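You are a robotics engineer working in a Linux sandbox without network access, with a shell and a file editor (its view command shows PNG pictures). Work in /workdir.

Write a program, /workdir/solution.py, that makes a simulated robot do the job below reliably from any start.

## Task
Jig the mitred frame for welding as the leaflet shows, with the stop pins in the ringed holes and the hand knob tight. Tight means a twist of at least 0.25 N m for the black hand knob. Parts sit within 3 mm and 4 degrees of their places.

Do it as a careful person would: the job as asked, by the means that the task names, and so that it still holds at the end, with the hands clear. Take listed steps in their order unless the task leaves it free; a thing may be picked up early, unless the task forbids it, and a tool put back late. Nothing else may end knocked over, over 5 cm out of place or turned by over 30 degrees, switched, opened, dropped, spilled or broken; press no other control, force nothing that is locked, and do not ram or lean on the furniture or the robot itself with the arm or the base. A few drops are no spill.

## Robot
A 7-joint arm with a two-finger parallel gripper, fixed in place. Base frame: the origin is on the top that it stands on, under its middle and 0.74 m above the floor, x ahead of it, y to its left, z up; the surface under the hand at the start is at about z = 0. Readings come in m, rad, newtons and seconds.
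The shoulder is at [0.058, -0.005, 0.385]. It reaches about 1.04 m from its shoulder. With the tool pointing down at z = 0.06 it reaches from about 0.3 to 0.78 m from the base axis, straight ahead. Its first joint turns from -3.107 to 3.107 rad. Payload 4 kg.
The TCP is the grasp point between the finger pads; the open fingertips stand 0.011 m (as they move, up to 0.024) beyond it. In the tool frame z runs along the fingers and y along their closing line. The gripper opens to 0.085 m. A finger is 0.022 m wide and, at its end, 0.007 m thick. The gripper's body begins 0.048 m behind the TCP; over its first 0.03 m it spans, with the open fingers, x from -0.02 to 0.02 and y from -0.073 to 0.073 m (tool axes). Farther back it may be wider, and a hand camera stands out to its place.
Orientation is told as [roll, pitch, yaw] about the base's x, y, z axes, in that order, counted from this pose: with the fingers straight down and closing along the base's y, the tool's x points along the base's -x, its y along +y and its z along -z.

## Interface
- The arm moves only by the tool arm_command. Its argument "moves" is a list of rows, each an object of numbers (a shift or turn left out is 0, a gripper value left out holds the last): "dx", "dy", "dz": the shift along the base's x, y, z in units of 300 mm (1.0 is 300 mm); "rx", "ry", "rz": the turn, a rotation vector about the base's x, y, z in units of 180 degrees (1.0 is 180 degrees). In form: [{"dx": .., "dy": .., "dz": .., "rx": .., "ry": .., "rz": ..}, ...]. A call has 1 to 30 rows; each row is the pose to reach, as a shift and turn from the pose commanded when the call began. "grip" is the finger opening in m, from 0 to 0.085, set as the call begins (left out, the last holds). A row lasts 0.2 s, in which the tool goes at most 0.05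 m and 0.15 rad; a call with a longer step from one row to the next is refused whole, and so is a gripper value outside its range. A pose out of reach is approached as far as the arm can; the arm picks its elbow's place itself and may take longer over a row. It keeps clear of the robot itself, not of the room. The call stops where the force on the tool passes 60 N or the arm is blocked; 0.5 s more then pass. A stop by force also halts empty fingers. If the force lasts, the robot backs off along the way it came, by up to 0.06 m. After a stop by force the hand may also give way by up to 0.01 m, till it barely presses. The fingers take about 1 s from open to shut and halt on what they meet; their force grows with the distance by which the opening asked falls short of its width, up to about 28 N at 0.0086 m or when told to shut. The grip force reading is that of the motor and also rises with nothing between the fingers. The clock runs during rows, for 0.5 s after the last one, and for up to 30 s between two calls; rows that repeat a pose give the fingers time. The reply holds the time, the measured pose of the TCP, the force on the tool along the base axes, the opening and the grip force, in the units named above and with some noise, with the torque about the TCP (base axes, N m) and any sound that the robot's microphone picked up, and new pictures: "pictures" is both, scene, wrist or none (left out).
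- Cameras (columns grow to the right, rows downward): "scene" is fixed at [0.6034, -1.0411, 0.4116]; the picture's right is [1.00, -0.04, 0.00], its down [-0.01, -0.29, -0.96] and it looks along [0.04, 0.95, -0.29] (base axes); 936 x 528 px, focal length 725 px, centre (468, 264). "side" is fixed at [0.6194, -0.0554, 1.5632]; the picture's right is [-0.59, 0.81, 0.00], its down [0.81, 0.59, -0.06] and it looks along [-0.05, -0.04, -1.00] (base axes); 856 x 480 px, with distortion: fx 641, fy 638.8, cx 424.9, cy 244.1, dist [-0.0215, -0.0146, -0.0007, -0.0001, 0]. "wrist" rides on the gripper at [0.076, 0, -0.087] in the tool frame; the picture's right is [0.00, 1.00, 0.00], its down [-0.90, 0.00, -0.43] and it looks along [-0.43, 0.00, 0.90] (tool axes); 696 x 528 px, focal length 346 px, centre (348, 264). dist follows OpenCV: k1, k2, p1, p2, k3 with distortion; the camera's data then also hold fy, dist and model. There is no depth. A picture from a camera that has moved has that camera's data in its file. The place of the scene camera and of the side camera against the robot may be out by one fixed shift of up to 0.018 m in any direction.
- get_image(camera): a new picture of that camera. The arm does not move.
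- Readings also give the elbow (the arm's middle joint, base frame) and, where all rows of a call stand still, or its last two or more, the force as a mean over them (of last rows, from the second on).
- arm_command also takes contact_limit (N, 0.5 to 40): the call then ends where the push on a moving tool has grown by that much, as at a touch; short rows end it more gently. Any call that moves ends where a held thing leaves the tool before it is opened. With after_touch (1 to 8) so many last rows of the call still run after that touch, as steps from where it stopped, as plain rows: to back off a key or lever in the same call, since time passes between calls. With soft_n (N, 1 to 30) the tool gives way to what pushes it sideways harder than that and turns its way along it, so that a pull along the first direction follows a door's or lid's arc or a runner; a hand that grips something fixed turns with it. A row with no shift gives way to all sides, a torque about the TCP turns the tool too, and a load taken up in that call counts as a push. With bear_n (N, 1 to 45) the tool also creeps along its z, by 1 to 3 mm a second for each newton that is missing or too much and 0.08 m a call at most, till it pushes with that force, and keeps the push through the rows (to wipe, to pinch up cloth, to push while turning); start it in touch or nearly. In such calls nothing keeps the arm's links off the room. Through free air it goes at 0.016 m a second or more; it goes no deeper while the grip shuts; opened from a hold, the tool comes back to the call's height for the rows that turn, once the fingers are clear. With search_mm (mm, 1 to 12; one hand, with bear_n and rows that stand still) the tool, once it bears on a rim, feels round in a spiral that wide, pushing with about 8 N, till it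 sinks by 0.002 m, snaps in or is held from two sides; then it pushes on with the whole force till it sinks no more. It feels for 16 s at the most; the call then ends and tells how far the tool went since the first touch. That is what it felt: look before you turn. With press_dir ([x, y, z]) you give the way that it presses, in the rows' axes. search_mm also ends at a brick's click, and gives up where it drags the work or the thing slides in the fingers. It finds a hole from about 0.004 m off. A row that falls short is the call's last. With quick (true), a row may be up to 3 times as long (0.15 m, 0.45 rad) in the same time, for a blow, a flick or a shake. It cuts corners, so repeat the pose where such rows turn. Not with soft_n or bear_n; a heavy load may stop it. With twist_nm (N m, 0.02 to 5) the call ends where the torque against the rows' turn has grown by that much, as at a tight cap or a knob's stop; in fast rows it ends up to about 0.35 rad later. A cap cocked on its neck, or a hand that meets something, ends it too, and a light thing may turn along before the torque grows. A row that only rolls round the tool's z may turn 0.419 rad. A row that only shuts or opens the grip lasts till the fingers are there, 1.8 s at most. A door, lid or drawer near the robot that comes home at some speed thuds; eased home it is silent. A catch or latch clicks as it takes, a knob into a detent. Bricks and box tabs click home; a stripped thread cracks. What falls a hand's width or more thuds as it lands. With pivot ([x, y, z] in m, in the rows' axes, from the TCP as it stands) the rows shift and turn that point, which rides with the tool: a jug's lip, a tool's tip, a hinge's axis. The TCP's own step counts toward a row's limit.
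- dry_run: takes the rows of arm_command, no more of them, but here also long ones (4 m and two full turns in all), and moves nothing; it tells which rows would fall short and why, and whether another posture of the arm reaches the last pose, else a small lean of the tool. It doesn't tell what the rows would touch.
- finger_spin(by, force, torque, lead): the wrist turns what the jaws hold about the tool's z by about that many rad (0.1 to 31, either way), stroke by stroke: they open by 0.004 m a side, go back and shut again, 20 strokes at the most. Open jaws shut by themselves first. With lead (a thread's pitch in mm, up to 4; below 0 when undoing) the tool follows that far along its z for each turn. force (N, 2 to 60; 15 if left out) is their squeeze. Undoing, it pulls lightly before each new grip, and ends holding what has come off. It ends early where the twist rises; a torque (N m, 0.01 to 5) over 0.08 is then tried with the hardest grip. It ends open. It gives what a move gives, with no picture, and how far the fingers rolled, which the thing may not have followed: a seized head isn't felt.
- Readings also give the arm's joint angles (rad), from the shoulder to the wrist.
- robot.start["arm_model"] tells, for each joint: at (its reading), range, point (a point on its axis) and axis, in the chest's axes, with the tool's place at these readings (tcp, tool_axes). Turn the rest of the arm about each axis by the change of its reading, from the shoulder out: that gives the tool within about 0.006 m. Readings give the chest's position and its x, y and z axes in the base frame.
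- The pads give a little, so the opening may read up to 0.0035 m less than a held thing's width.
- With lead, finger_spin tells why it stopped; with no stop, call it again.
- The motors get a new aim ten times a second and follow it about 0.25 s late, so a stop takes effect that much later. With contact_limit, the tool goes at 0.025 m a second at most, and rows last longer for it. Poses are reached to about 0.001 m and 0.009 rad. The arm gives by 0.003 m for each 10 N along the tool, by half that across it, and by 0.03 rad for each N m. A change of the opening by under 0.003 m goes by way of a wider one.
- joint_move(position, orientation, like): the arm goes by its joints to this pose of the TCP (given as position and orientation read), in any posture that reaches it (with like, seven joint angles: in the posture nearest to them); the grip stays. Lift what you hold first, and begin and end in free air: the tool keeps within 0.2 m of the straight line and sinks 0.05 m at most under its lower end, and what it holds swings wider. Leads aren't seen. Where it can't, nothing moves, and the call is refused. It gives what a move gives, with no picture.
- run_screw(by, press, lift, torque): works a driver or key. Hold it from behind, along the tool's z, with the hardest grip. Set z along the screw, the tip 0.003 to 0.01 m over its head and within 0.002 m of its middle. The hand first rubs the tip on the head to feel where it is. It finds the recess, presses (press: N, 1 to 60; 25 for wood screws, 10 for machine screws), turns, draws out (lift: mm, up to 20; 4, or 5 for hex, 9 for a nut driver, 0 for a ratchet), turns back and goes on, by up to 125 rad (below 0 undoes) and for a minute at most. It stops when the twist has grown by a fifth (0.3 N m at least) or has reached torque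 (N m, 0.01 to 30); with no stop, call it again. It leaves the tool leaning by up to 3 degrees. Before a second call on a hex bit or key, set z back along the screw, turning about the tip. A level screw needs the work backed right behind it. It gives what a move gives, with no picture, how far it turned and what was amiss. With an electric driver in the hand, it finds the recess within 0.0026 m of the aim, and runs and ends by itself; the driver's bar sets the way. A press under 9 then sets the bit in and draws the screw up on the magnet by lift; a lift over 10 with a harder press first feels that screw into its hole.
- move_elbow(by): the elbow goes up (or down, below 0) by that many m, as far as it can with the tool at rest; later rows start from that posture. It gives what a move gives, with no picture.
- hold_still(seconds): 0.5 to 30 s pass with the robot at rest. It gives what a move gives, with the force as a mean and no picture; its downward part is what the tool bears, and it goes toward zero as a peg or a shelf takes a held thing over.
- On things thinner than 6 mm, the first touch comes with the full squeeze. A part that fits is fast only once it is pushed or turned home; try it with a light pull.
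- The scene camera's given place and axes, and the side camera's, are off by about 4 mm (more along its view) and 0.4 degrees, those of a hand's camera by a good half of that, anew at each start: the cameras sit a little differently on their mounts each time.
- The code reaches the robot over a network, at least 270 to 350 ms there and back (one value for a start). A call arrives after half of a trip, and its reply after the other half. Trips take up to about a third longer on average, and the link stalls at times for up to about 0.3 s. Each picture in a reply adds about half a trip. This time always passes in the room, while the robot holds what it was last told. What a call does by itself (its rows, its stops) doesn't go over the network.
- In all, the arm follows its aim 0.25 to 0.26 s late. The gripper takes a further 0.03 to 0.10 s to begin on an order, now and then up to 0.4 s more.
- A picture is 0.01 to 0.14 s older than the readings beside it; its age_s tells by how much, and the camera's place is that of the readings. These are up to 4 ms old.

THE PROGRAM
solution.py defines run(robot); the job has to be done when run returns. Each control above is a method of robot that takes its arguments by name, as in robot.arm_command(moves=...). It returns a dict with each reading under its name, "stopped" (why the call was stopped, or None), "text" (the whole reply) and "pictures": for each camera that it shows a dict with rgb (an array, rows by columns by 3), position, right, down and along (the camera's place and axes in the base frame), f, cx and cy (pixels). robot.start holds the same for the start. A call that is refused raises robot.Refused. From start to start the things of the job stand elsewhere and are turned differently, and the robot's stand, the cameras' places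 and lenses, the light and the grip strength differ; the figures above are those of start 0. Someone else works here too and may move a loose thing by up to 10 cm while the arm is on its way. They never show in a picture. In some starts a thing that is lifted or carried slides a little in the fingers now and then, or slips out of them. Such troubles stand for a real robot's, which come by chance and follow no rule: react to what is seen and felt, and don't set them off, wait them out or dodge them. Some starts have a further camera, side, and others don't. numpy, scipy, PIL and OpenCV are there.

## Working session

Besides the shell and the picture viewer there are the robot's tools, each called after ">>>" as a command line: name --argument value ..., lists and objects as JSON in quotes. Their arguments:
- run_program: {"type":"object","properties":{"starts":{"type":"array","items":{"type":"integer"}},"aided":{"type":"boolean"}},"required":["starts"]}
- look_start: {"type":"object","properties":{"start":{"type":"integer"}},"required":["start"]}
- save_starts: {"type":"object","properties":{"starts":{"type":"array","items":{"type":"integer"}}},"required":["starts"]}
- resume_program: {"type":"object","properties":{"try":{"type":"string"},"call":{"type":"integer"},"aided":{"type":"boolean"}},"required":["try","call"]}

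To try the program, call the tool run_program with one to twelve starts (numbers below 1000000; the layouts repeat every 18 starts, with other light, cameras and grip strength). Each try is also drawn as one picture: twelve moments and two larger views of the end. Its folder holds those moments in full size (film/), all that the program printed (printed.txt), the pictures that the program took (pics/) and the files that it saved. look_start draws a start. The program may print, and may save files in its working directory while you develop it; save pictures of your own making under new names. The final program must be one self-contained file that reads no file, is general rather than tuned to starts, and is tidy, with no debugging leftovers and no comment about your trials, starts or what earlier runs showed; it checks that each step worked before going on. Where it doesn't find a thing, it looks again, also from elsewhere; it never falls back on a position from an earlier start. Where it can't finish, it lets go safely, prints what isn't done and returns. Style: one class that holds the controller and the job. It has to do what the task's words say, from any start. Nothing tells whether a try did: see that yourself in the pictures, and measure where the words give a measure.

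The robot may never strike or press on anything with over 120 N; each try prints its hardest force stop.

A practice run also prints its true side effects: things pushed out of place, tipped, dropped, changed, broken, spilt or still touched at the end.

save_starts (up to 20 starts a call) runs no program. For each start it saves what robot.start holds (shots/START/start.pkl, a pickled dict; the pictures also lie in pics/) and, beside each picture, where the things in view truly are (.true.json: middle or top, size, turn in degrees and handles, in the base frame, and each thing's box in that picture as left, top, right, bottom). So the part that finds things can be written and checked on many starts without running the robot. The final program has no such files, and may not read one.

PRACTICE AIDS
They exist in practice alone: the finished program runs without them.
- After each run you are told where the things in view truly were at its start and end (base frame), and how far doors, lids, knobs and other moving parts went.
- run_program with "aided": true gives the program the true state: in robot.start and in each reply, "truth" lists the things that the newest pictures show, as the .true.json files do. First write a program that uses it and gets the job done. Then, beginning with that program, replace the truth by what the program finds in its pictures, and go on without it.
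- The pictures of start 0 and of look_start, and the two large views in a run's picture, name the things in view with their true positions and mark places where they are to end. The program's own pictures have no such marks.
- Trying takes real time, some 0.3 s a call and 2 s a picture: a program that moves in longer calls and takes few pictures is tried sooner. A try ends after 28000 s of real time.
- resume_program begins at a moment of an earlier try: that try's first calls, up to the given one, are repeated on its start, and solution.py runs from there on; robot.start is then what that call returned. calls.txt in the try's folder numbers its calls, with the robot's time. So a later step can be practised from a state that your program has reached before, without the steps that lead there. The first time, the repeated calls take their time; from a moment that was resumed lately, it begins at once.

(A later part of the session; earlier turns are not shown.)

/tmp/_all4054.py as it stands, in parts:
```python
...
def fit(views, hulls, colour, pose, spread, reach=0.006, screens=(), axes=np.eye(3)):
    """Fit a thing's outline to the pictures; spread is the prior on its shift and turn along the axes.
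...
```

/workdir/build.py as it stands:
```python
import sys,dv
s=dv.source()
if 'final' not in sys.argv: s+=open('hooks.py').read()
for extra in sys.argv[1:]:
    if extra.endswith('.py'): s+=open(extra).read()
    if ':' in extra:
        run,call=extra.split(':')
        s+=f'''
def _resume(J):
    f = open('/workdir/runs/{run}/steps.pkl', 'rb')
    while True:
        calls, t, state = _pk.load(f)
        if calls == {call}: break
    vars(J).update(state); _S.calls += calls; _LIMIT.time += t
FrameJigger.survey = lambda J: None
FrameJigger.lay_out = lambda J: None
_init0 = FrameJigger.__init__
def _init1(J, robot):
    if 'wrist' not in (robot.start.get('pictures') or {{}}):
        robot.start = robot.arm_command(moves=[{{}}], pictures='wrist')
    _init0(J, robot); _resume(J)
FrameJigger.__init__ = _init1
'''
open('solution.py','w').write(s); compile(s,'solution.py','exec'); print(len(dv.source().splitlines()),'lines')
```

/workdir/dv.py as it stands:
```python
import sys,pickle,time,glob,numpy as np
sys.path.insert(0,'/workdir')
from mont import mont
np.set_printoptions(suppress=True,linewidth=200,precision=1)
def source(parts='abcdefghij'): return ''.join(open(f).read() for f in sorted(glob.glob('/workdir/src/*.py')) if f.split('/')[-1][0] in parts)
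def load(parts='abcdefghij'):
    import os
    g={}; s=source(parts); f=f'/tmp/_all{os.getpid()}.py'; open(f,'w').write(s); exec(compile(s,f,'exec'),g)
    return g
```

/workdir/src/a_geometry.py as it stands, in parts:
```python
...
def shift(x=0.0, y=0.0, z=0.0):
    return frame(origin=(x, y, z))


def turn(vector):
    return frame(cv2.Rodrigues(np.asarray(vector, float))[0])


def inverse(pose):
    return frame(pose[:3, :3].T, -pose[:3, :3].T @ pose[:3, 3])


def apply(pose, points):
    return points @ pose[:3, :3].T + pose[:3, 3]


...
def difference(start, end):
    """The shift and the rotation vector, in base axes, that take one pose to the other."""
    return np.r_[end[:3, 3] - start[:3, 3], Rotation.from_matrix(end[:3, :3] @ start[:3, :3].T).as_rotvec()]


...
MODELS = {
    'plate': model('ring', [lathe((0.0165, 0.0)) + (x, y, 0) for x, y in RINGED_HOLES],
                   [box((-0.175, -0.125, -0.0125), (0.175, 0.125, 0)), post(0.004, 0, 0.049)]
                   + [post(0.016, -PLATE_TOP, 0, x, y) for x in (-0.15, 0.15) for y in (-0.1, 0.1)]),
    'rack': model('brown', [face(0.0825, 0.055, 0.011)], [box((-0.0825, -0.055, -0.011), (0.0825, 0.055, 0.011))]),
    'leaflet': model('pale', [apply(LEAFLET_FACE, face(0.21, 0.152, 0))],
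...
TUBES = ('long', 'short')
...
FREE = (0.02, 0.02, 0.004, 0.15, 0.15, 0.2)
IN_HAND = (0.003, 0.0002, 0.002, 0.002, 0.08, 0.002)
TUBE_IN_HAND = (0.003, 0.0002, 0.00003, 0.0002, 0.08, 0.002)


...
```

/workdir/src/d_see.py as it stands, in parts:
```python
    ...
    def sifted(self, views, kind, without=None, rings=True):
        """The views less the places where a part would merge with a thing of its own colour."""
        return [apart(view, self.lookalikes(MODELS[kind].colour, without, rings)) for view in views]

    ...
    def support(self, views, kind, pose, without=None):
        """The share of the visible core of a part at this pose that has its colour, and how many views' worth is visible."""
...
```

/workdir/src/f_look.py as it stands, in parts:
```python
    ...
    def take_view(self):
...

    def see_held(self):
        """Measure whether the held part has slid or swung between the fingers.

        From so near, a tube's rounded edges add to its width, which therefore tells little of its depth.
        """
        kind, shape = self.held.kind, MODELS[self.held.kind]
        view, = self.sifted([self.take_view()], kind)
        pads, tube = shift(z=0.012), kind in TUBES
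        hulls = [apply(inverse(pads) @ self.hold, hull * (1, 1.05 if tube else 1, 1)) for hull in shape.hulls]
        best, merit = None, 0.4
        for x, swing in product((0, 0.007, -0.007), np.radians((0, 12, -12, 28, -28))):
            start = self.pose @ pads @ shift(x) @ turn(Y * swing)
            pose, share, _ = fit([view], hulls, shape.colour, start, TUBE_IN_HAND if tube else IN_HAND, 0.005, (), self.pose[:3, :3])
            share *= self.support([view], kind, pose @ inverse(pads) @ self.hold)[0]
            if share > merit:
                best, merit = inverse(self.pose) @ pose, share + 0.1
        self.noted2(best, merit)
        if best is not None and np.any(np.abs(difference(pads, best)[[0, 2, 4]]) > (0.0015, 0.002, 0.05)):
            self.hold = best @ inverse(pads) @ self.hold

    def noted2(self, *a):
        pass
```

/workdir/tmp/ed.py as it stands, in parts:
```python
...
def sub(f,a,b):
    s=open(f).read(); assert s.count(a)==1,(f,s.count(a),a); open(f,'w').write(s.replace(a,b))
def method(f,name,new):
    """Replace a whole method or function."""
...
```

```bash
cd /workdir; cat src/g_job.py
```

```text
    # ------------------------------------------------------------ handling

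    def fits(self, tool, opening, solids, ways):
        """Whether the open hand has room at a pose and on the given ways out of it."""
        points = hand_skin(round(opening, 3))
        return (self.room([tool], points, solids) > 0.0015
                and self.room([shift(*(way * back)) @ tool for way in ways for back in (0.012, 0.026, 0.04, STAND_OFF)],
                              points, solids) > 0.0015)

    def way_out(self, part, tool, width, solids):
        """The least level shift after which a gripped part can be lifted, as from under the plate's rim."""
        own, hand = np.insert(apply(inverse(tool) @ part.pose, MODELS[part.kind].skin), 3, 0, 1), hand_skin(width)
        beside = [solid for solid in solids if self.room([tool], own, [solid]) > -0.004]
        needed = min(self.room([tool], own, beside), 0.002) - 0.001
        for step in [np.zeros(3)] + [length * spin[:3, 0] for length in (0.005, 0.012, 0.022, 0.035) for spin in spins(12)]:
            slide = [shift(*(step * share)) @ tool for share in (0.3, 0.65, 1)]
            lift = [shift(z=z) @ slide[-1] for z in np.arange(0.007, 0.06, 0.007)]
            if (self.room(lift, own, beside) > needed + 0.0025 and self.room(slide, own, beside) > needed
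                    and self.room(slide + lift, hand, solids) > 0.001):
                return step
        return None

    def grip_costs(self, kind, poses, goals, upright):
        """How poor each grip is for taking a part from each pose to the best of the goals, as the arm's reach goes."""
        how = HANDLING[kind]
        places = np.array(goals)[:, None] @ how.tools
        place_costs = np.where(upright & (places[..., 2, 2] > -0.999), np.inf, strain(places))
        return strain(poses[:, None] @ how.tools) + how.costs + place_costs.min(0), place_costs

    def plan(self, part, goals, upright=False):
        """The easiest grip that suits both the part's place and one of the goals, or None."""
        how, solids = HANDLING[part.kind], self.solids(part)
        starts = part.pose @ how.turns
        costs, place_costs = self.grip_costs(part.kind, starts, goals, upright)
        for failure in self.failures:
            costs += 0.6 * np.exp(-np.sum(((starts[:, None] @ how.tools - failure)[..., :3, :] * (2, 2, 2, 40)) ** 2, (-1, -2)))

        @lru_cache(maxsize=None)
        def goal_for(grip):
            for index in np.argsort(place_costs[:, grip])[:np.isfinite(place_costs[:, grip]).sum()]:
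                tool = goals[index] @ how.tools[grip]
                if self.fits(tool, how.widths[grip] + RELEASE, solids, (Z, -tool[:3, 2])):
                    return goals[index]

        refusals = 0
        for start, grip in zip(*np.unravel_index(np.argsort(costs, None)[:np.isfinite(costs).sum()], costs.shape)):
            tool, width = starts[start] @ how.tools[grip], how.widths[grip]
            before, opening = tool @ shift(z=-STAND_OFF), width + 2 * how.gaps[grip]
            if not (self.fits(tool, opening, solids, [-tool[:3, 2]]) and np.isfinite(strain(before))
                    and self.room([tool], hand_skin(width), solids) > 0.0012 and goal_for(grip) is not None):
                continue
            slide = self.way_out(part, tool, width, solids)
            way = [before, tool, shift(z=0.08) @ tool, shift(z=0.06) @ goal_for(grip) @ how.tools[grip], goal_for(grip) @ how.tools[grip]]
            if slide is not None and self.feasible(polar(np.array(way))):
                return SimpleNamespace(start=starts[start], tool=tool, before=before, width=width, opening=opening,
                                       slide=slide, goal=goal_for(grip))
            refusals += 1
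            if refusals > 25:
                break
        return None

    def reach_for(self, part, views, goals, upright=False):
        """Put the open fingers round a part so that it can be taken to one of the goals. Gives the plan, or None."""
        plan = self.plan(part, goals, upright)
        if plan is None:
            return None
        self.travel(plan.before, plan.opening)
        view = self.take_view()
        pose = self.measure(self.sifted(views + [view], part.kind, part), part.kind, part.pose, self.solids(part), 0.004)[0]
        share, seen = self.support([view], part.kind, part.pose, part)
        if share < 0.75 and seen > 0.2 or np.linalg.norm((pose - part.pose)[:3, 3]) > 0.006:
            raise Trouble(f'the {part.kind} is no longer where it was')
        part.pose = pose
        plan = self.plan(part, goals, upright)
        if plan is None:
            return None
        self.failures.append(plan.tool)
        if effort(self.pose, plan.before) > 0.004 or abs(self.reading['width'] - plan.opening) > 0.002:
            self.travel(plan.before, plan.opening)
        self.settle(plan.before, (plan.opening - plan.width) / 6)
        self.engaged = True
        if not self.creep(plan.tool):
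            raise Trouble(f'the fingers met something on the way to the {part.kind}')
        self.settle(plan.tool)
        self.hold, self.width = inverse(plan.tool) @ plan.start, plan.width
        self.hold[[0, 2], 3] = (inverse(self.pose) @ plan.start)[[0, 2], 3]
        return plan

    def take_hold(self, part):
        self.follow([self.pose], grip=0.0)
        if not self.grips(part):
            raise Trouble(f'the fingers did not close on the {part.kind}')
        self.failures.pop()
        self.held, part.slot = part, None

    def pick(self, part, views, goals, upright=False):
        """Grip and lift a part so that it can be taken to one of the goals. Gives that goal, or None if no grip suits."""
        plan = self.reach_for(part, views, goals, upright)
        if plan is None:
            return None
        self.take_hold(part)
        if plan.slide.any():
            self.creep(shift(*plan.slide) @ shift(z=0.001) @ self.pose)
        if not self.creep(shift(z=0.021) @ self.pose):
            raise Trouble(f'the {part.kind} caught on something')
        self.line(shift(z=0.04) @ self.pose)
        return plan.goal

    def put(self, goal, way_in):
        """Bring the held part down on a goal by touch."""
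        sag = 0.008 if self.held.kind in TUBES else 0.0035

        def tool_at(outward, up):
            return shift(z=up) @ goal @ shift(y=outward) @ inverse(self.hold)

        def standing_proud():
            return (self.pose @ self.hold)[2, 3] - goal[2, 3]

        self.travel(tool_at(*way_in[0]))
        for _ in range(3):
            self.see_held()
            self.settle(tool_at(*way_in[0]), 0.0015)
            if all(self.creep(tool_at(*offsets)) for offsets in way_in[1:]):
                self.settle(tool_at(*way_in[-1]))
                self.line(shift(z=-way_in[-1][1] - 0.007) @ self.pose, contact_limit=7)
            if standing_proud() > sag:
                self.follow([self.pose] * 4, bear_n=10, search_mm=4, press_dir=[0, 0, -1])
            if standing_proud() < sag:
                return
            self.line(shift(z=way_in[0][1] - standing_proud()) @ self.pose)
        raise Trouble(f'the {self.held.kind} would not go down')

    def nudge(self, part, views, goal):
        """Slide a tube that lies almost in its slot the rest of the way. Gives whether it could be gripped."""
        if self.reach_for(part, views, [goal]) is None:
            return False
        self.take_hold(part)
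        self.settle(goal @ shift(y=-0.0005, z=0.0005) @ inverse(self.hold), 0.0005)
        return True

    def let_go(self):
        """Open the fingers on a part that is down."""
        part, self.held = self.held, None
        part.pose = self.pose @ self.hold
        self.open_to(self.reading['width'] + RELEASE)

    def back_off(self):
        self.engaged = False
        self.creep(self.pose @ shift(z=-0.02))
        self.line(self.pose @ shift(z=0.02 - STAND_OFF))

    def free_spots(self, part):
        """Poses in which a part would rest near by with room all round, and well within reach."""
        shape, solids = MODELS[part.kind], self.solids(part)
        rest = frame(levelled(part.kind, part.pose)[:3, :3])
        if part.kind == 'pin' and rest[2, 2] < 0:
            rest = turn(Y * np.pi / 2)
        rest = shift(z=self.table - apply(rest, shape.skin)[:, 2].min()) @ rest
        grid = np.insert(lattice(self.bench.min(0), self.bench.max(0), 0.03), 2, self.table + 0.03, -1).reshape(-1, 3)
        radius = np.hypot(*(grid - SHOULDER)[:, :2].T)
        grid = grid[(inset(self.bench, grid) > 0.1) & (radius > 0.3) & (radius < 0.62) & (distance(grid, solids) > 0.06)]
        spots, own = [], np.insert(shape.skin, 3, 0, 1)
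        for place in grid[np.argsort(np.linalg.norm(grid - part.pose[:3, 3], axis=1))]:
            poses = [shift(*place[:2]) @ spin @ rest for spin in spins(12)]
            spots += [pose for pose in poses if clearance(np.c_[apply(pose, shape.skin), own[:, 3]], solids, -1, 0.04) > 0.035]
            if len(spots) > 60:
                break
        costs = np.array([self.grip_costs(part.kind, spot @ HANDLING[part.kind].turns[::3], self.goals(part.kind), False)[0].min()
                          for spot in spots])
        return [spot for spot, cost in zip(spots, costs) if cost <= costs.min() + 0.35]

    def drag(self, part):
        """Draw a tube that can't be gripped to where it can be, with the shut fingertips on its top."""
        shape, solids, hand = MODELS[part.kind], self.solids(part), hand_skin(0.0)
        own = np.insert(shape.skin + (0, 0, 0.001), 3, 0, 1)
        needed = min(self.room([part.pose], own, solids), 0.004) - 0.0015
        options = []
        ways = [spin[:3, 0] for spin in spins(24)]
        if part.kind == 'pin':
            ways = [way for way in ways if abs(way @ part.pose[:3, 2]) > 0.96]
        for length, way in product((0.03, 0.05, 0.08, 0.12, 0.17, 0.23), ways):
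            step = length * way
            path = [shift(*(step * share)) @ part.pose for share in np.linspace(0, 1, 2 + int(length / 0.012))]
            end = path[-1][:3, 3]
            radius, gap = np.hypot(*(end - SHOULDER)[:2]), distance(apply(path[-1], 0.4 * shape.core), solids).min()
            if inset(self.bench, end) > 0.1 and self.room(path, own, solids) > needed:
                options.append((length + 6 * max(radius - 0.68, 0.3 - radius, 0) + 12 * max(0.042 - gap, 0), step))
        top = apply(part.pose, shape.skin)[:, 2].max()
        for _, step in sorted(options, key=lambda option: option[0])[:8]:
            presses = []
            for out, roll, across in product(np.arange(-0.6, 0.7, 0.075), np.radians(np.arange(-150, 151, 15)), (0, 0.007, -0.007)):
                spot = np.r_[part.pose[:2, 3] + across * part.pose[:2, 1] * (part.kind != 'pin'), top]
                axes = frame(from_polar(heading(spot - SHOULDER), 0, 0, out, 0, roll)[:3, :3])
                tips = apply(axes, hand[:, :3])
                tool = shift(*(spot - tips[tips[:, 2] < tips[:, 2].min() + 0.0008].mean(0))) @ axes
                presses.append((strain(tool) + strain(shift(*step) @ tool) + 30 * abs(across), tool))
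            for cost, tool in sorted(presses, key=lambda press: press[0])[:150]:
                path = [shift(*(step * share)) @ tool for share in np.linspace(0, 1, 8)]
                if (np.isfinite(cost) and self.room(path + [shift(z=z) @ tool for z in (0.015, 0.03)], hand, solids) > 0.003
                        and self.feasible(polar(np.array([shift(z=0.03) @ tool, tool, path[-1]])))):
                    self.travel(shift(z=0.03) @ tool, 0.0)
                    self.settle(shift(z=0.03) @ tool)
                    if not self.line(shift(z=-0.036) @ self.pose, contact_limit=5):
                        raise Trouble(f'the {part.kind} was not under the fingers')
                    self.line(shift(*step) @ self.pose, 0.007, bear_n=8, press_dir=[0, 0, -1])
                    part.pose = shift(*(self.pose - tool)[:2, 3]) @ part.pose
                    self.line(shift(z=0.04) @ self.pose)
                    return
        raise Trouble(f'the {part.kind} can be neither gripped nor drawn out')

    # ------------------------------------------------------------ the job

    def slot_pose(self, kind, slot):
        return self.plate @ HANDLING[kind].slots[slot]

    def open_slots(self, kind):
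        taken = [part.slot for part in self.parts if part.kind == kind]
        return [slot for slot in range(MODELS[kind].count) if slot not in taken]

    def goals(self, kind):
        return [self.slot_pose(kind, slot) @ spin for slot in self.open_slots(kind) for spin in HANDLING[kind].slot_turns]

    def slot_of(self, kind, pose):
        """The open slot in which a part at this pose sits, or None. The knob counts only once it was felt to be tight."""
        for slot in self.open_slots(kind) if kind != 'knob' else ():
            error = inverse(self.slot_pose(kind, slot)) @ pose
            aligned = error[2, 2] if kind == 'pin' else abs(error[1, 1]) if kind == 'bridge' else error[1, 1]
            if np.all(np.abs(error[:3, 3]) < HANDLING[kind].leeway) and aligned > 0.9985:
                return slot
        return None

    def fetch(self, kind):
        """Take one more part of a kind to its place, or make it easier to take."""
        loose = [part for part in self.parts if part.kind == kind and part.slot is None]
        if not loose:
            return self.search()
        chosen = min(loose, key=lambda part: (part.put_off, part.pose[2, 3] < self.plate[2, 3],
                                              np.linalg.norm((part.pose - self.pose)[:3, 3])))
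        part, views = self.inspect(chosen)
        if part is None or part.slot is not None:
            return
        if kind == 'knob' and self.on_stud(part):
            if self.reach_for(part, views, [part.pose], True) is None:
                raise Trouble('the knob is out of reach')
            return self.tighten(part)
        goal = min(self.goals(kind), key=lambda goal: effort(part.pose, goal))
        if not (kind in TUBES and effort(part.pose, goal) < 0.012 and self.nudge(part, views, goal)):
            goal = self.pick(part, views, self.goals(kind), upright=kind == 'knob')
            if goal is None:
                part.put_off = True
                if chosen.put_off or len(loose) == 1:
                    self.move_aside(part, views)
                return
            self.put(goal, HANDLING[kind].way_in)
        if kind == 'long':
            self.line(shift(*0.004 * goal[:3, 1]) @ self.pose, contact_limit=6)
        self.let_go()
        if kind == 'knob':
            return self.tighten(part)
        self.back_off()
        part.pose, part.slot = goal, self.slot_of(kind, goal)
        if kind != 'pin':
            self.check(part)

    def move_aside(self, part, views):
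        """Bring a part to where it can be gripped as its slot needs."""
        part.put_off = True
        goal = self.pick(part, views, self.free_spots(part))
        if goal is None:
            return self.drag(part)
        self.put(goal, SET_DOWN)
        self.let_go()
        self.back_off()

    def lay_out(self):
        """Move aside what the finished frame would wall in."""
        for part in [part for part in self.parts if part.kind in ('bridge', 'knob')]:
            self.fixtures['frame'] = [solid for kind in PARTS[:3] for slot in range(MODELS[kind].count)
                                      for solid in placed(self.slot_pose(kind, slot), MODELS[kind].solids)]
            loose, self.parts = self.parts, [part]
            walled_in = self.plan(part, self.free_spots(part)) is None
            self.parts = loose
            del self.fixtures['frame']
            if walled_in:
                part, views = self.inspect(part)
                if part:
                    self.move_aside(part, views)

    def check(self, part):
        """Look closely at a fitted part, and count it as loose unless it sits in its slot."""
        shape = MODELS[part.kind]
        views = [self.look_at(apply(part.pose, np.vstack(shape.hulls)), 0.17 + 0.25 * np.ptp(shape.skin[:, 0]), (), part)]
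        part.pose, share, _ = fit(self.sifted(views, part.kind, part), shape.hulls, shape.colour, part.pose, LEVEL, 0.005, self.solids(part))
        part.share = share
        part.slot = None
        if share > 0.5:
            part.slot = self.slot_of(part.kind, part.pose)

    def verify(self):
        """Look over all that is fitted, and count as loose what doesn't sit in its slot."""
        views = []
        for _ in range(2):
            views.append(self.look_at(apply(self.plate, face(0.15, 0.1, 0.02)), 0.29, views))
        for part in [part for part in self.parts if part.slot is not None and part.kind != 'knob']:
            shape = MODELS[part.kind]
            pose, share, seen = fit(self.sifted(views, part.kind, part), shape.hulls, shape.colour, part.pose, LEVEL, 0.005, self.solids(part))
            off = np.linalg.norm((pose - self.slot_pose(part.kind, part.slot))[:3, 3])
            self.noted(part, pose, share, off, self.support(views, part.kind, pose, part))
            if seen > 0.15 and (share < 0.5 or off > 0.003):
                self.inspect(part)

    def noted(self, *a):
        pass

    def on_stud(self, knob):
        place = apply(inverse(self.plate), knob.pose[:3, 3])
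        return np.hypot(*place[:2]) < 0.004 and place[2] > KNOB_HOME - 0.006

    def tighten(self, knob):
        """Run the knob, which stands between the open fingers, down the stud until it is tight."""
        for _ in range(6):
            stopped = self.call('finger_spin', by=25, force=20, torque=0.5, lead=1.25)
            if stopped:
                break
        knob.pose = self.pose @ self.hold
        self.back_off()
        if 'twist' not in (stopped or '') or abs(knob.pose[2, 3] - self.plate[2, 3] - KNOB_HOME) > 0.005:
            raise Trouble('the knob did not come tight')
        knob.pose, knob.slot = self.plate @ shift(z=KNOB_HOME), 0

    def recover(self):
        """Get the hand empty and clear, and find what was dropped."""
        if self.held:
            self.line(shift(z=0.03) @ self.pose, contact_limit=10)
            self.see_held()
            self.held.pose = self.pose @ self.hold
            spots = np.array(self.free_spots(self.held))
            self.put(spots[np.argmin(strain(spots @ inverse(self.hold)))], SET_DOWN)
            self.let_go()
        elif self.engaged and self.reading['finger_force'] > 5:
            self.open_to(min(self.reading['width'] + RELEASE, 0.085))
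        if self.engaged:
            self.back_off()
        for part in [part for part in self.parts if part.lost]:
            self.inspect(part)
        self.keep_posture()

    def attempt(self, step, *arguments):
        """Carry out a step, anew after any trouble."""
        for _ in range(TRIES):
            try:
                self.recover()
                return step(*arguments)
            except Trouble as trouble:
                print(f'{trouble}; trying again')
        raise Trouble('a step kept going wrong')

    def do_job(self):
        self.attempt(self.survey)
        self.attempt(self.lay_out)
        kind = PARTS[0]
        for _ in range(STEPS):
            if self.open_slots(kind):
                self.attempt(self.fetch, kind)
                continue
            self.attempt(self.verify)
            kind = next(filter(self.open_slots, PARTS), None)
            if kind is None:
                return
        raise Trouble('too many steps were needed')


def run(robot):
    FrameJigger(robot).do_job()
```

```bash
cd /workdir/tmp; cat ed.py; cat t2.py; cat show.sh; cat vw.py
```

```text
A,B,C,D,E_,F,G=[f'/workdir/src/{x}.py' for x in 'a_geometry b_vision c_class d_see e_move f_look g_job'.split()]
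H='/workdir/hooks.py'
def sub(f,a,b):
    s=open(f).read(); assert s.count(a)==1,(f,s.count(a),a); open(f,'w').write(s.replace(a,b))
def method(f,name,new):
    """Replace a whole method or function."""
    import re
    s=open(f).read(); m=re.search(r'^( *)def '+name+r'\(',s,re.M); assert m,(f,name)
    ind=m.group(1); rest=s[m.end():]; e=re.search(r'\n\n+(?= {0,%d}\S)'%len(ind),rest)
    end=m.end()+(e.start()+1 if e else len(rest))
    if not new.strip(): end=m.end()+(e.end() if e else len(rest))
    open(f,'w').write(s[:m.start()]+(new.strip('\n')+'\n' if new.strip() else '')+s[end:])
from vw import *
G=dv.load(); globals().update(G)
FrameJigger.noted2=lambda J,p,q: print('   saw',None if p is None else (difference(shift(z=0.012), p)[[0,2]]*1000, round(np.degrees(difference(shift(z=0.012), p)[4]),1)),round(q-0.1,2),end=' ')
for r in sys.argv[1:]:
    cal=recal(G,r); S=stream(r); last=None
    for it in S[14:]:
        J=state(G,it); was,last=last,J.held
        if J.held and not was:
            J,v=both(G,r,it,cal); J.take_view=lambda:v
            t=true_pose(G,it,J.held.kind,J.pose@J.hold)
            print(r,it[0],J.held.kind,'geom err',((J.pose@J.hold)[:3,3]-t['centre'])@J.pose[:3,:3]*1000,'tilt',t['tilt'],end=''); J.see_held(); print()
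#!/bin/bash
# usage: show.sh run [from-time]
grep -v "the force on the tool changed\|move_elbow" runs/$1/dev.txt | sed 's/; the commanded pos.* F/ F/; s/ (1 is at the shoulder)//; s/another posture of the arm reaches the last pose/other posture/' | uniq | cut -c1-190
import sys,pickle,glob,cv2,numpy as np
sys.path.insert(0,'/workdir')
import dv
from types import SimpleNamespace
def stream(run):
    f=open(f'/workdir/runs/{run}/views.pkl','rb'); out=[]
    while True:
        try: out.append(pickle.load(f))
        except EOFError: return out
def state(G,item):
    J=G['FrameJigger'].__new__(G['FrameJigger']); vars(J).update(item[4]); J.reading=item[6]; return J
def view(G,run,item,J=None):
    v=SimpleNamespace(**item[2]); v.rgb=cv2.imread(sorted(glob.glob(f'/workdir/runs/{run}/pics/*_wrist.png'),key=lambda f:int(f.split('/')[-1].split('_')[0]))[item[0]])[...,::-1].copy()
    (J or state(G,item)).develop(v); return v
def draw(G,v,items,k=1,crop=None):
    im=cv2.resize(v.rgb[...,::-1].copy(),None,fx=k,fy=k,interpolation=cv2.INTER_CUBIC)
    im=(255*(im/255.)**0.7).astype(np.uint8)
    for hulls,pose,c in items:
        for u in G['project'](v,G['outline'](v,hulls,pose,3./k)[0])[0]:
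            u=np.rint((u+0.5)*k-0.5).astype(int)
            if 0<=u[0]<im.shape[1] and 0<=u[1]<im.shape[0]: im[u[1],u[0]]=c
    if crop is not None:
        c,w,h=crop; x,y=(np.clip(G['project'](v,c)[0],(w,h),(696-w,528-h))*k).astype(int); im=im[max(y-h*k,0):y+h*k,max(x-w*k,0):x+w*k]
    return im
def recal(G,r):
    """Plate and mount as the reading-based calibration gives them."""
    S=stream(r); J=state(G,S[14]); V=[view(G,r,it,J) for it in S[:14]]
    for v,it in zip(V,S): v.hand=state(G,it).pose; v.eye=v.hand@J.mount
    J.calibrate(V); J.calibrate(V); return J.plate,J.mount,J.table,J.fixtures['plate']
def both(G,r,it,cal=None):
    J=state(G,it)
    if cal: J.plate,J.mount,J.table,J.fixtures['plate']=cal
    v=view(G,r,it,J); v.hand=J.pose; v.eye=v.hand@J.mount
    return J,v
def true_pose(G,it,kind,pose):
    t=min([t for t in it[5] if kind in t['name']],key=lambda t:np.linalg.norm(t['centre']-pose[:3,3]))
    return t
```

```bash
cd /workdir/tmp; cat > e8.py <<'EOF'
from ed import *
method(F,'see_held','''
    def see_held(self):
        """Measure whether the held part has slid or swung between the fingers.

        From so near, a tube's rounded edges add to its width, which therefore tells little of its depth.
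        """
        kind, shape = self.held.kind, MODELS[self.held.kind]
        view, = self.sifted([self.take_view()], kind)
        pads, spread = shift(z=0.012), IN_HAND.get(kind, IN_HAND['pin'])
        hulls = [apply(inverse(pads) @ self.hold, hull * (1, 1.05 if kind in TUBES else 1, 1)) for hull in shape.hulls]
        axes = self.pose[:3, :3]
        if kind in TUBES:
            axes = (self.pose @ self.hold)[:3, :3]
        best, merit = None, 0.4
        for slide, swing in product((0,) if kind == 'long' else (0, 0.007, -0.007), np.radians((0, 12, -12, 28, -28))):
            start = shift(*slide * axes[:, 0]) @ self.pose @ pads @ turn(Y * swing)
            pose, share, _ = fit([view], hulls, shape.colour, start, spread, 0.005, (), axes)
            share *= self.support([view], kind, pose @ inverse(pads) @ self.hold)[0]
            if share > merit:
                best, merit = inverse(self.pose) @ pose, share + 0.1
        self.noted2(best, merit)
        if best is not None and np.any(np.abs(difference(pads, best)[[0, 2, 4]]) > (0.0015, 0.002, 0.06)):
            self.hold = best @ inverse(pads) @ self.hold
''')
sub(A,'''IN_HAND = (0.003, 0.0002, 0.002, 0.002, 0.08, 0.002)
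TUBE_IN_HAND = (0.003, 0.0002, 0.00003, 0.0002, 0.08, 0.002)
''','''IN_HAND = {'pin': (0.003, 0.0002, 0.002, 0.002, 0.08, 0.002), 'short': (0.003, 0.0002, 0.00003, 0.0002, 0.08, 0.002),
           'long': (0.00001, 0.0002, 0.00003, 0.0002, 0.08, 0.002)}
''')
EOF
python3 e8.py; cd ..; python3 build.py; cd tmp; python3 t2.py 012_start21 012_start22 2>&1 | grep -v pin | cut -c1-170
```

```text
1434 lines
012_start21 50 long geom err [ 0.2  0.7 -2.6] tilt 0   saw (array([-0.,  0.]), np.float64(-0.7)) 0.87 
012_start21 57 long geom err [-1.3  0.  -0.2] tilt 1   saw (array([-0., -0.]), np.float64(0.6)) 0.88 
012_start21 63 long geom err [0.4 0.3 0.4] tilt 0   saw (array([-0., -0.]), np.float64(1.3)) 0.87 
012_start21 68 long geom err [-1.6 -0.2 -0.4] tilt 1   saw (array([-0., -0.]), np.float64(1.0)) 0.88 
012_start21 76 long geom err [-0.1 -0.4 -0.6] tilt 1   saw (array([-0., -0.]), np.float64(1.1)) 0.85 
012_start21 81 long geom err [-0.4 -0.6 -0.4] tilt 0   saw (array([-0., -0.]), np.float64(1.3)) 0.89 
012_start21 87 long geom err [-0.1  0.5  0.1] tilt 0   saw (array([-0.,  0.]), np.float64(-4.3)) 0.88 
012_start21 92 long geom err [-1.5 -0.2 -0.2] tilt 0   saw (array([-0., -0.]), np.float64(1.0)) 0.85 
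012_start21 97 long geom err [-1.4  0.2 -0.2] tilt 0   saw (array([-0., -0.]), np.float64(1.2)) 0.86 
012_start21 102 long geom err [-2.2 -0.2  0.4] tilt 0   saw (array([-0., -0.]), np.float64(1.4)) 0.83 
012_start22 43 long geom err [0.2 0.4 0.1] tilt 0   saw (array([-0., -0.]), np.float64(1.7)) 0.59 
012_start22 48 long geom err [-2.5 -0.2  0. ] tilt 0   saw (array([-0., -0.]), np.float64(2.0)) 0.59 
```

```bash
cd /workdir/tmp; cat > e9.py <<'EOF'
from ed import *
sub(F,"> (0.0015, 0.002, 0.06)):","> (0.0015, 0.002, 0.1 if kind in TUBES else 0.05)):")
EOF
python3 e9.py; cd ..; python3 build.py; nproc
```

```text
1434 lines
2
```

>>> run_program --starts '[21,22]' --aided true

```text
start 21: the program ran to its end; ended at 1333 s after 637 calls; force stops 0; side effects: none; picture: runs/013_start21/film.png
truly, at the start (base frame, m): stop pin middle [0.351, 0.302, 0.03], turned 64.0 degrees; stop pin middle [0.308, 0.335, 0.03], turned 111.0 degrees; stop pin middle [0.398, 0.452, 0.03], turned 68.0 degrees; stop pin middle [0.309, 0.478, 0.03], turned 57.0 degrees; stop pin middle [0.44, 0.288, 0.03], turned 178.0 degrees; stop pin middle [0.342, 0.403, 0.03], turned 63.0 degrees; long mitred tube middle [0.705, -0.033, 0.013], turned -129.0 degrees; long mitred tube middle [0.838, -0.131, 0.013], turned -169.0 degrees; short mitred tube middle [0.421, -0.177, 0.013], turned -154.0 degrees; short mitred tube middle [0.566, -0.3, 0.013], turned 153.0 degrees; red clamp bridge middle [0.085, 0.269, 0.017], turned -45.0 degrees; black hand knob middle [0.186, 0.471, 0.014], turned 174.0 degrees; fixture leaflet middle [0.626, 0.306, 0.133], turned -47.0 degrees; marker pen middle [0.304, 0.644, 0.009], turned -60.0 degrees
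truly, at the end (base frame, m): stop pin middle [0.527, 0.075, 0.052], turned 11.0 degrees; stop pin middle [0.385, 0.216, 0.052], turned 81.0 degrees; stop pin middle [0.385, -0.067, 0.052], turned -67.0 degrees; stop pin middle [0.279, 0.181, 0.052], turned 39.0 degrees; stop pin middle [0.491, -0.032, 0.052], turned 143.0 degrees; stop pin middle [0.244, 0.074, 0.052], turned 146.0 degrees; long mitred tube middle [0.331, 0.022, 0.055], turned 135.0 degrees; long mitred tube middle [0.439, 0.128, 0.055], turned -45.0 degrees; short mitred tube middle [0.473, -0.014, 0.055], turned -135.0 degrees; short mitred tube middle [0.298, 0.163, 0.055], turned 45.0 degrees; red clamp bridge middle [0.385, 0.073, 0.072], turned -135.0 degrees; black hand knob middle [0.385, 0.074, 0.091], turned 110.0 degrees; fixture leaflet middle [0.626, 0.306, 0.133], turned -47.0 degrees
the pin slipped from the fingers; trying again
the short slipped from the fingers; trying again

start 22: the program ran to its end; ended at 1174 s after 563 calls; force stops 0; side effects: none; picture: runs/013_start22/film.png
truly, at the start (base frame, m): stop pin middle [0.565, 0.502, 0.03], turned -23.0 degrees; stop pin middle [0.354, 0.729, 0.03], turned -151.0 degrees; stop pin middle [0.491, 0.234, 0.03], turned -106.0 degrees; stop pin middle [0.228, 0.469, 0.03], turned -19.0 degrees; stop pin middle [0.28, 0.486, 0.03], turned -144.0 degrees; stop pin middle [0.474, 0.442, 0.03], turned 111.0 degrees; long mitred tube middle [0.305, -0.08, 0.013], turned -3.0 degrees; long mitred tube middle [0.205, -0.21, 0.013], turned 157.0 degrees; short mitred tube middle [0.256, 0.072, 0.013], turned 164.0 degrees; short mitred tube middle [0.369, -0.013, 0.013], turned 1.0 degrees; red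 clamp bridge middle [0.25, 0.63, 0.017], turned -90.0 degrees; black hand knob middle [0.122, 0.365, 0.014], turned 144.0 degrees; fixture leaflet middle [0.642, 0.231, 0.133], turned -92.0 degrees
truly, at the end (base frame, m): stop pin middle [0.325, 0.13, 0.052], turned -41.0 degrees; stop pin middle [0.225, 0.18, 0.052], turned -67.0 degrees; stop pin middle [0.325, 0.431, 0.052], turned -77.0 degrees; stop pin middle [0.426, 0.379, 0.052], turned -56.0 degrees; stop pin middle [0.426, 0.18, 0.052], turned 169.0 degrees; stop pin middle [0.224, 0.38, 0.052], turned 146.0 degrees; long mitred tube middle [0.249, 0.279, 0.055], turned 90.0 degrees; long mitred tube middle [0.401, 0.278, 0.055], turned -90.0 degrees; short mitred tube middle [0.322, 0.155, 0.055], turned -179.0 degrees; short mitred tube middle [0.325, 0.406, 0.055], turned 0.0 degrees; red clamp bridge middle [0.325, 0.281, 0.072], turned 180.0 degrees; black hand knob middle [0.325, 0.28, 0.091], turned 25.0 degrees; fixture leaflet middle [0.642, 0.231, 0.133], turned -92.0 degrees
the short would not go down; trying again
```

```bash
cd /workdir; tmp/show.sh 013_start21 | grep -v "^ *dry" | awk 'NR>0' | tail -n +20
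```

```text
[ 223.8 c119 v25]  picked w 0.0246 T [-0.02, -0.01, -0.02]
[ 227.7 c121 v26]  held saw(0.3,0.1) -0.5deg q0.95 kept err(-0.2,0.4,1.1) tilt 0/0
[ 235.7 c126 v26]  let go (-100.0,100.0,9.9)
[ 248.0 c134 v28] inspect pin (342.1,403.3,30.7) moved(-0.2,-0.0,-0.0) q0.95 err(-0.0,0.2,0.7) tilt 0/0 known 12
[ 248.0 c135 v28]  plan pin lean0 roll6 grip(0.0,-0.0,22.0) open43 slide0 goal(100.0,-100.0,10.0) err(-0.0,0.2,0.7) tilt 0/0
[ 253.3 c138 v29]  plan pin lean0 roll5 grip(0.0,0.0,22.0) open43 slide0 goal(100.0,-100.0,10.0) err(0.1,0.2,0.7) tilt 0/0
[ 268.6 c148 v29]  picked w 0.0246 T [-0.02, 0.02, -0.01]
      c149 arm_command {} stopped in row 14: the held thing left the tool F [0.1, 0.6, -0.9] w 0.0001
   TROUBLE the pin slipped from the fingers c149
[ 285.1 c158 v31] inspect pin (442.1,157.5,91.9) moved(-24.8,131.0,-78.9) q0.98 err(0.4,0.5,-0.0) tilt 90/90 known 12
[ 295.8 c164 v33] inspect pin (417.4,288.5,13.0) moved(0.1,-0.1,0.0) q0.99 err(0.4,0.3,0.0) tilt 90/90 known 12
[ 295.8 c164 v33]  plan pin None err(0.4,0.3,0.0) tilt 90/90
[ 310.9 c171 v35] inspect pin (397.9,452.7,30.7) moved(0.4,-0.5,-0.0) q0.91 err(0.3,0.2,0.7) tilt 0/0 known 12
[ 310.9 c172 v35]  plan pin lean0 roll78 grip(-0.0,0.0,22.0) open43 slide0 goal(100.0,-100.0,10.0) err(0.3,0.2,0.7) tilt 0/0
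[ 317.9 c175 v36]  plan pin lean0 roll60 grip(0.0,0.0,22.0) open43 slide0 goal(100.0,-100.0,10.0) err(0.5,0.5,0.7) tilt 0/0
[ 336.7 c187 v36]  picked w 0.0248 T [0.03, 0.02, 0.02]
[ 347.6 c190 v37]  held saw(-0.1,0.5) -1.8deg q0.98 kept err(0.7,0.4,0.4) tilt 0/0
[ 354.3 c194 v37]  let go (99.8,-99.7,10.1)
[ 369.9 c202 v39] inspect pin (309.6,478.4,30.7) moved(-0.1,-0.1,-0.0) q0.93 err(0.5,0.3,0.7) tilt 0/0 known 12
[ 369.9 c203 v39]  plan pin lean0 roll1 grip(0.0,0.0,22.0) open43 slide0 goal(-150.0,0.0,10.0) err(0.5,0.3,0.7) tilt 0/0
[ 375.0 c206 v40]  plan pin lean0 roll0 grip(0.0,0.0,22.0) open43 slide0 goal(-150.0,0.0,10.0) err(0.5,0.5,0.7) tilt 0/0
[ 386.6 c213 v40]  picked w 0.0249 T [0.0, 0.02, -0.01]
[ 392.2 c215 v41]  held saw(-0.3,0.1) -0.5deg q0.98 kept err(-0.2,0.4,0.4) tilt 0/0
[ 400.7 c220 v41]  let go (-150.0,0.3,9.9)
[ 413.1 c228 v43] inspect pin (417.4,288.3,13.0) moved(-0.1,0.3,0.1) q0.99 err(0.3,0.6,0.1) tilt 90/90 known 12
[ 413.1 c228 v43]  plan pin None err(0.3,0.6,0.1) tilt 90/90
[ 413.1 c229 v43]  plan pin lean3 roll58 grip(-17.0,-0.0,12.0) open43 slide0 goal(-212.8,176.9,-29.7) err(0.3,0.6,0.1) tilt 90/90
[ 418.2 c232 v44]  plan pin lean1 roll60 grip(-17.0,0.0,12.0) open43 slide0 goal(-212.8,176.9,-29.7) err(0.3,0.6,-0.0) tilt 90/90
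[ 433.6 c242 v44]  picked w 0.0245 T [0.03, 0.04, 0.0]
[ 444.0 c245 v45]  held saw(-0.3,-0.0) 0.7deg q1.00 kept err(-0.2,-0.3,0.6) tilt 90/90
[ 451.8 c250 v45]  let go (-212.5,178.0,-29.7)
[ 464.9 c259 v47] inspect pin (360.9,350.6,13.0) moved(-0.4,0.6,-0.0) q0.99 err(-0.4,0.2,1.0) tilt 90/90 known 12
[ 464.9 c260 v47]  plan pin lean45 roll126 grip(14.8,0.0,26.8) open43 slide0 goal(-100.0,-100.0,10.0) err(-0.4,0.2,1.0) tilt 90/90
[ 477.1 c264 v48]  plan pin lean45 roll126 grip(14.8,0.0,26.8) open43 slide0 goal(-100.0,-100.0,10.0) err(-0.3,0.2,1.0) tilt 90/90
[ 493.6 c275 v48]  picked w 0.0244 T [-0.03, -0.02, -0.01]
[ 512.3 c280 v49]  held saw(-0.6,0.1) -0.0deg q0.93 kept err(1.1,0.0,-0.6) tilt 0/0
[ 526.6 c290 v49]  let go (-99.1,-100.1,9.4)
[ 540.9 c298 v51]  verify pin q0.54 off0.8 s0.78 err(0.4,0.1,0.7) tilt 0/0
[ 540.9 c298 v51]  verify pin q0.00 off0.0 s0.00 err(0.5,-1.0,0.7) tilt 0/0
[ 540.9 c298 v51] verified [0, 2, 2, 1, 1]
[ 550.6 c304 v53] inspect long (703.9,-33.4,13.2) moved(-0.3,0.2,-0.0) q0.85 err(-1.4,-0.2,0.2) tilt 0/0 dyaw 0.2 known 12
[ 550.6 c305 v53]  plan long lean0 roll54 grip(0.0,0.0,16.5) open43 slide0 goal(0.0,-75.0,12.5) err(-1.4,-0.2,0.2) tilt 0/0 dyaw 0.2
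[ 556.3 c308 v54]  plan long lean0 roll54 grip(0.0,0.0,16.5) open43 slide0 goal(0.0,-75.0,12.5) err(0.6,1.4,0.2) tilt 0/0 dyaw -0.0
[ 567.8 c315 v54]  picked w 0.025 T [0.02, -0.01, 0.0]
[ 575.4 c317 v55]  held saw(-0.0,-0.0) 1.2deg q0.88 kept err(1.0,-0.9,1.5) tilt 0/1 dyaw 0.3
[ 584.4 c323 v55]  let go (0.5,-75.6,13.1)
[ 592.8 c328 v56]  check long OK (0.4,1.2,0.0) q0.81 err(0.3,-1.2,0.2) tilt 0/0 dyaw 0.1
[ 604.2 c334 v58] inspect long (837.6,-131.1,13.2) moved(0.8,0.4,0.0) q0.87 err(0.4,0.3,0.2) tilt 0/0 dyaw -0.8 known 12
[ 604.2 c335 v58]  plan long lean14 roll22 grip(4.0,0.0,16.0) open43 slide0 goal(0.0,75.0,12.5) err(0.4,0.3,0.2) tilt 0/0 dyaw -0.8
[ 610.9 c338 v59]  plan long lean14 roll22 grip(4.0,-0.0,16.0) open43 slide0 goal(0.0,75.0,12.5) err(0.3,0.6,0.2) tilt 0/0 dyaw -0.7
[ 627.4 c349 v59]  picked w 0.0247 T [-0.05, 0.02, 0.05]
[ 644.1 c353 v60]  held saw(-0.0,0.0) -3.9deg q0.87 kept err(-1.0,1.2,-0.2) tilt 0/0 dyaw 0.5
[ 653.5 c359 v60]  let go (0.4,75.6,12.0)
[ 663.0 c364 v61]  check long BAD (1.4,0.9,-0.0) q0.88 err(0.1,0.1,0.2) tilt 0/0 dyaw -0.0
[ 671.4 c370 v63] inspect long (440.1,127.1,55.2) moved(0.6,-0.4,0.0) q0.77 err(0.7,-0.3,0.2) tilt 0/0 dyaw 0.2 known 12
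[ 671.4 c371 v63]  plan long lean0 roll-63 grip(-0.0,0.0,16.5) open43 slide5 goal(0.0,75.0,12.5) err(0.7,-0.3,0.2) tilt 0/0 dyaw 0.2
[ 678.2 c374 v64]  plan long lean0 roll-63 grip(0.0,0.0,16.5) open43 slide5 goal(0.0,75.0,12.5) err(0.6,0.3,0.2) tilt 0/0 dyaw 0.1
[ 696.4 c385 v64]  let go (0.1,75.6,13.2)
[ 705.2 c390 v65]  check long OK (0.1,0.6,-0.0) q0.87 err(-0.0,-0.2,0.2) tilt 0/0 dyaw 0.1
[ 714.9 c396 v67]  verify pin q0.00 off0.0 s0.00 err(0.5,0.0,0.7) tilt 0/0
[ 714.9 c396 v67] verified [0, 0, 2, 1, 1]
[ 725.5 c402 v69] inspect short (421.2,-176.5,13.2) moved(1.4,-0.6,-0.0) q0.71 err(1.6,-0.2,0.2) tilt 0/0 dyaw -0.7 known 12
[ 725.5 c403 v69]  plan short lean0 roll48 grip(-30.0,0.0,20.0) open43 slide0 goal(124.7,0.0,12.5) err(1.6,-0.2,0.2) tilt 0/0 dyaw -0.7
[ 731.6 c406 v70]  plan short lean0 roll55 grip(30.0,0.0,20.0) open43 slide0 goal(124.7,0.0,12.5) err(0.1,-0.1,0.2) tilt 0/0 dyaw -0.2
[ 743.7 c413 v70]  picked w 0.0247 T [-0.04, 0.07, 0.01]
[ 747.8 c415 v71]  held saw(1.1,0.0) -0.8deg q0.56 kept err(-0.2,-0.4,0.4) tilt 0/1 dyaw -0.2
[ 762.8 c425 v71]  let go (124.7,-0.7,12.8)
[ 769.2 c430 v72]  check short OK (0.0,-1.0,-0.0) q0.74 err(-0.0,1.0,0.2) tilt 0/0 dyaw 0.4
[ 779.7 c436 v74] inspect short (565.8,-299.4,13.2) moved(1.6,1.4,-3.5) q0.88 err(1.4,2.0,-3.3) tilt 12/0 dyaw -0.6 known 12
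[ 779.7 c436 v74]  plan short None err(1.4,2.0,-3.3) tilt 12/0 dyaw -0.6
[ 779.7 c437 v74]  plan short lean12 roll10 grip(38.0,-0.0,20.0) open43 slide0 goal(423.5,-162.8,-29.5) err(1.4,2.0,-3.3) tilt 12/0 dyaw -0.6
[ 785.6 c440 v75]  plan short lean0 roll4 grip(-30.0,-0.0,16.5) open43 slide0 goal(423.5,-162.8,-29.5) err(-1.4,0.8,0.2) tilt 0/0 dyaw 0.8
[ 801.6 c450 v75]  picked w 0.0253 T [0.0, -0.06, -0.03]
[ 807.4 c452 v76]  held saw(0.8,0.0) -0.7deg q0.59 kept err(-0.1,1.4,0.8) tilt 0/0 dyaw 0.4
[ 821.4 c462 v76]  let go (423.6,-162.7,-28.7)
[ 835.2 c471 v78] inspect short (570.1,-340.0,14.0) moved(-0.0,-2.1,-0.8) q0.76 err(0.1,-0.2,0.2) tilt 0/0 dyaw 0.3 known 12
[ 835.2 c472 v78]  plan short lean0 roll124 grip(30.0,0.0,20.0) open43 slide0 goal(-124.7,0.0,12.5) err(0.1,-0.2,0.2) tilt 0/0 dyaw 0.3
[ 847.2 c476 v79]  plan short lean0 roll124 grip(30.0,0.0,20.0) open43 slide0 goal(-124.7,0.0,12.5) err(-0.0,-0.1,0.2) tilt 0/0 dyaw 0.1
[ 858.9 c483 v79]  picked w 0.0248 T [0.06, -0.01, 0.01]
      c484 arm_command {} stopped in row 15: the held thing left the tool F [0.4, 3.6, -0.4] w 0.0
   TROUBLE the short slipped from the fingers c484
[ 877.4 c493 v81] inspect short (552.8,-119.9,128.8) moved(25.9,-125.1,-117.2) q0.96 err(3.7,-0.0,-1.3) tilt 16/0 dyaw 0.5 known 12
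[ 888.5 c500 v83] inspect short (578.7,-245.0,11.7) moved(-3.1,-0.1,1.5) q0.75 err(0.6,-0.1,0.2) tilt 0/0 dyaw 0.6 known 12
[ 888.5 c501 v83]  plan short lean0 roll106 grip(30.0,0.0,20.0) open43 slide0 goal(-124.7,0.0,12.5) err(0.6,-0.1,0.2) tilt 0/0 dyaw 0.6
[ 897.0 c504 v84]  plan short lean0 roll105 grip(30.0,0.0,20.0) open43 slide0 goal(-124.7,0.0,12.5) err(0.0,0.1,0.2) tilt 0/0 dyaw -0.2
[ 910.9 c513 v84]  picked w 0.0247 T [0.05, -0.02, 0.01]
[ 920.1 c516 v85]  held saw(0.8,0.0) 1.3deg q0.49 kept err(-0.1,0.3,1.0) tilt 0/0 dyaw -0.1
[ 931.0 c523 v85]  let go (-125.0,0.8,12.4)
[ 937.7 c528 v86]  check short OK (0.0,0.5,-0.0) q0.94 err(-1.1,-0.0,0.2) tilt 0/0 dyaw -0.2
[ 946.9 c534 v88]  verify pin q0.58 off0.9 s0.75 err(0.7,-0.2,0.7) tilt 0/0
[ 946.9 c534 v88]  verify pin q0.66 off1.8 s0.90 err(2.2,-0.2,0.7) tilt 0/0
[ 946.9 c534 v88]  verify pin q0.00 off0.0 s0.00 err(0.5,0.0,0.7) tilt 0/0
[ 946.9 c534 v88] verified [0, 0, 0, 1, 1]
[ 960.6 c541 v90] inspect bridge (85.6,268.8,17.7) moved(-0.5,-0.1,-0.0) q1.00 err(0.1,-0.3,0.7) tilt 0/0 dyaw -0.0 known 12
[ 960.6 c542 v90]  plan bridge lean0 roll47 grip(24.0,0.0,17.5) open48 slide5 goal(0.0,0.0,30.0) err(0.1,-0.3,0.7) tilt 0/0 dyaw -0.0
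[ 966.4 c545 v91]  plan bridge lean0 roll47 grip(24.0,-0.0,17.5) open48 slide5 goal(0.0,0.0,30.0) err(-0.7,0.1,0.7) tilt 0/0 dyaw 0.1
[ 983.9 c557 v91]  picked w 0.03 T [0.07, 0.06, -0.01]
[ 993.1 c560 v92]  held saw(0.8,2.0) 3.6deg q0.79 UPDATED err(1.4,1.5,0.1) tilt 3/4 dyaw 0.1
[1005.1 c568 v92]  let go (1.0,1.2,29.3)
[1011.7 c573 v93]  check bridge OK (-1.2,-0.7,-0.0) q1.00 err(0.1,0.1,0.7) tilt 0/0 dyaw -0.0
[1020.1 c579 v95]  verify pin q0.00 off0.0 s0.00 err(0.5,0.0,0.7) tilt 0/0
[1020.1 c579 v95] verified [0, 0, 0, 0, 1]
[1033.9 c586 v97] inspect knob (185.1,470.0,14.7) moved(0.2,1.1,0.0) q0.56 err(-0.7,0.1,0.7) tilt 0/0 known 12
[1033.9 c587 v97]  plan knob lean0 roll3 grip(0.0,0.0,21.0) open59 slide0 goal(0.0,0.0,58.0) err(-0.7,0.1,0.7) tilt 0/0
[1038.2 c590 v98]  plan knob lean0 roll4 grip(0.0,-0.0,21.0) open59 slide0 goal(0.0,0.0,58.0) err(-0.5,-0.5,0.7) tilt 0/0
[1055.0 c601 v98]  picked w 0.0403 T [-0.03, 0.0, 0.03]
[1062.5 c603 v99]  held saw(3.1,-0.9) 12.5deg q0.65 UPDATED err(3.1,3.1,1.4) tilt 12/0
[1093.6 c614 v100]  held saw(-1.0,-0.9) -0.2deg q0.69 kept err(2.7,3.1,1.3) tilt 0/9
[1117.5 c619 v100]  let go (0.5,4.7,59.5)
      c622 finger_spin {'by': 25, 'force': 20, 'torque': 0.5, 'lead': 1.25} the twist at the wrist rose to the torque asked for F [-0.1, 1.3, 0.1] w 0.0605
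[1310.8 c624 v100]  tightened (0.0,0.0,49.0) None
[1321.8 c631 v102]  verify pin q0.49 off1.2 s0.65 err(0.4,-0.7,0.7) tilt 0/0
[1332.3 c637 v104] inspect pin (491.6,-31.6,52.7) moved(0.2,-0.6,-0.0) q0.84 err(0.8,-0.2,0.7) tilt 0/0 known 12
[1332.3 c637 v104] verified [0, 0, 0, 0, 0]
real 1816 cpu 57 calls 637 views 104
```

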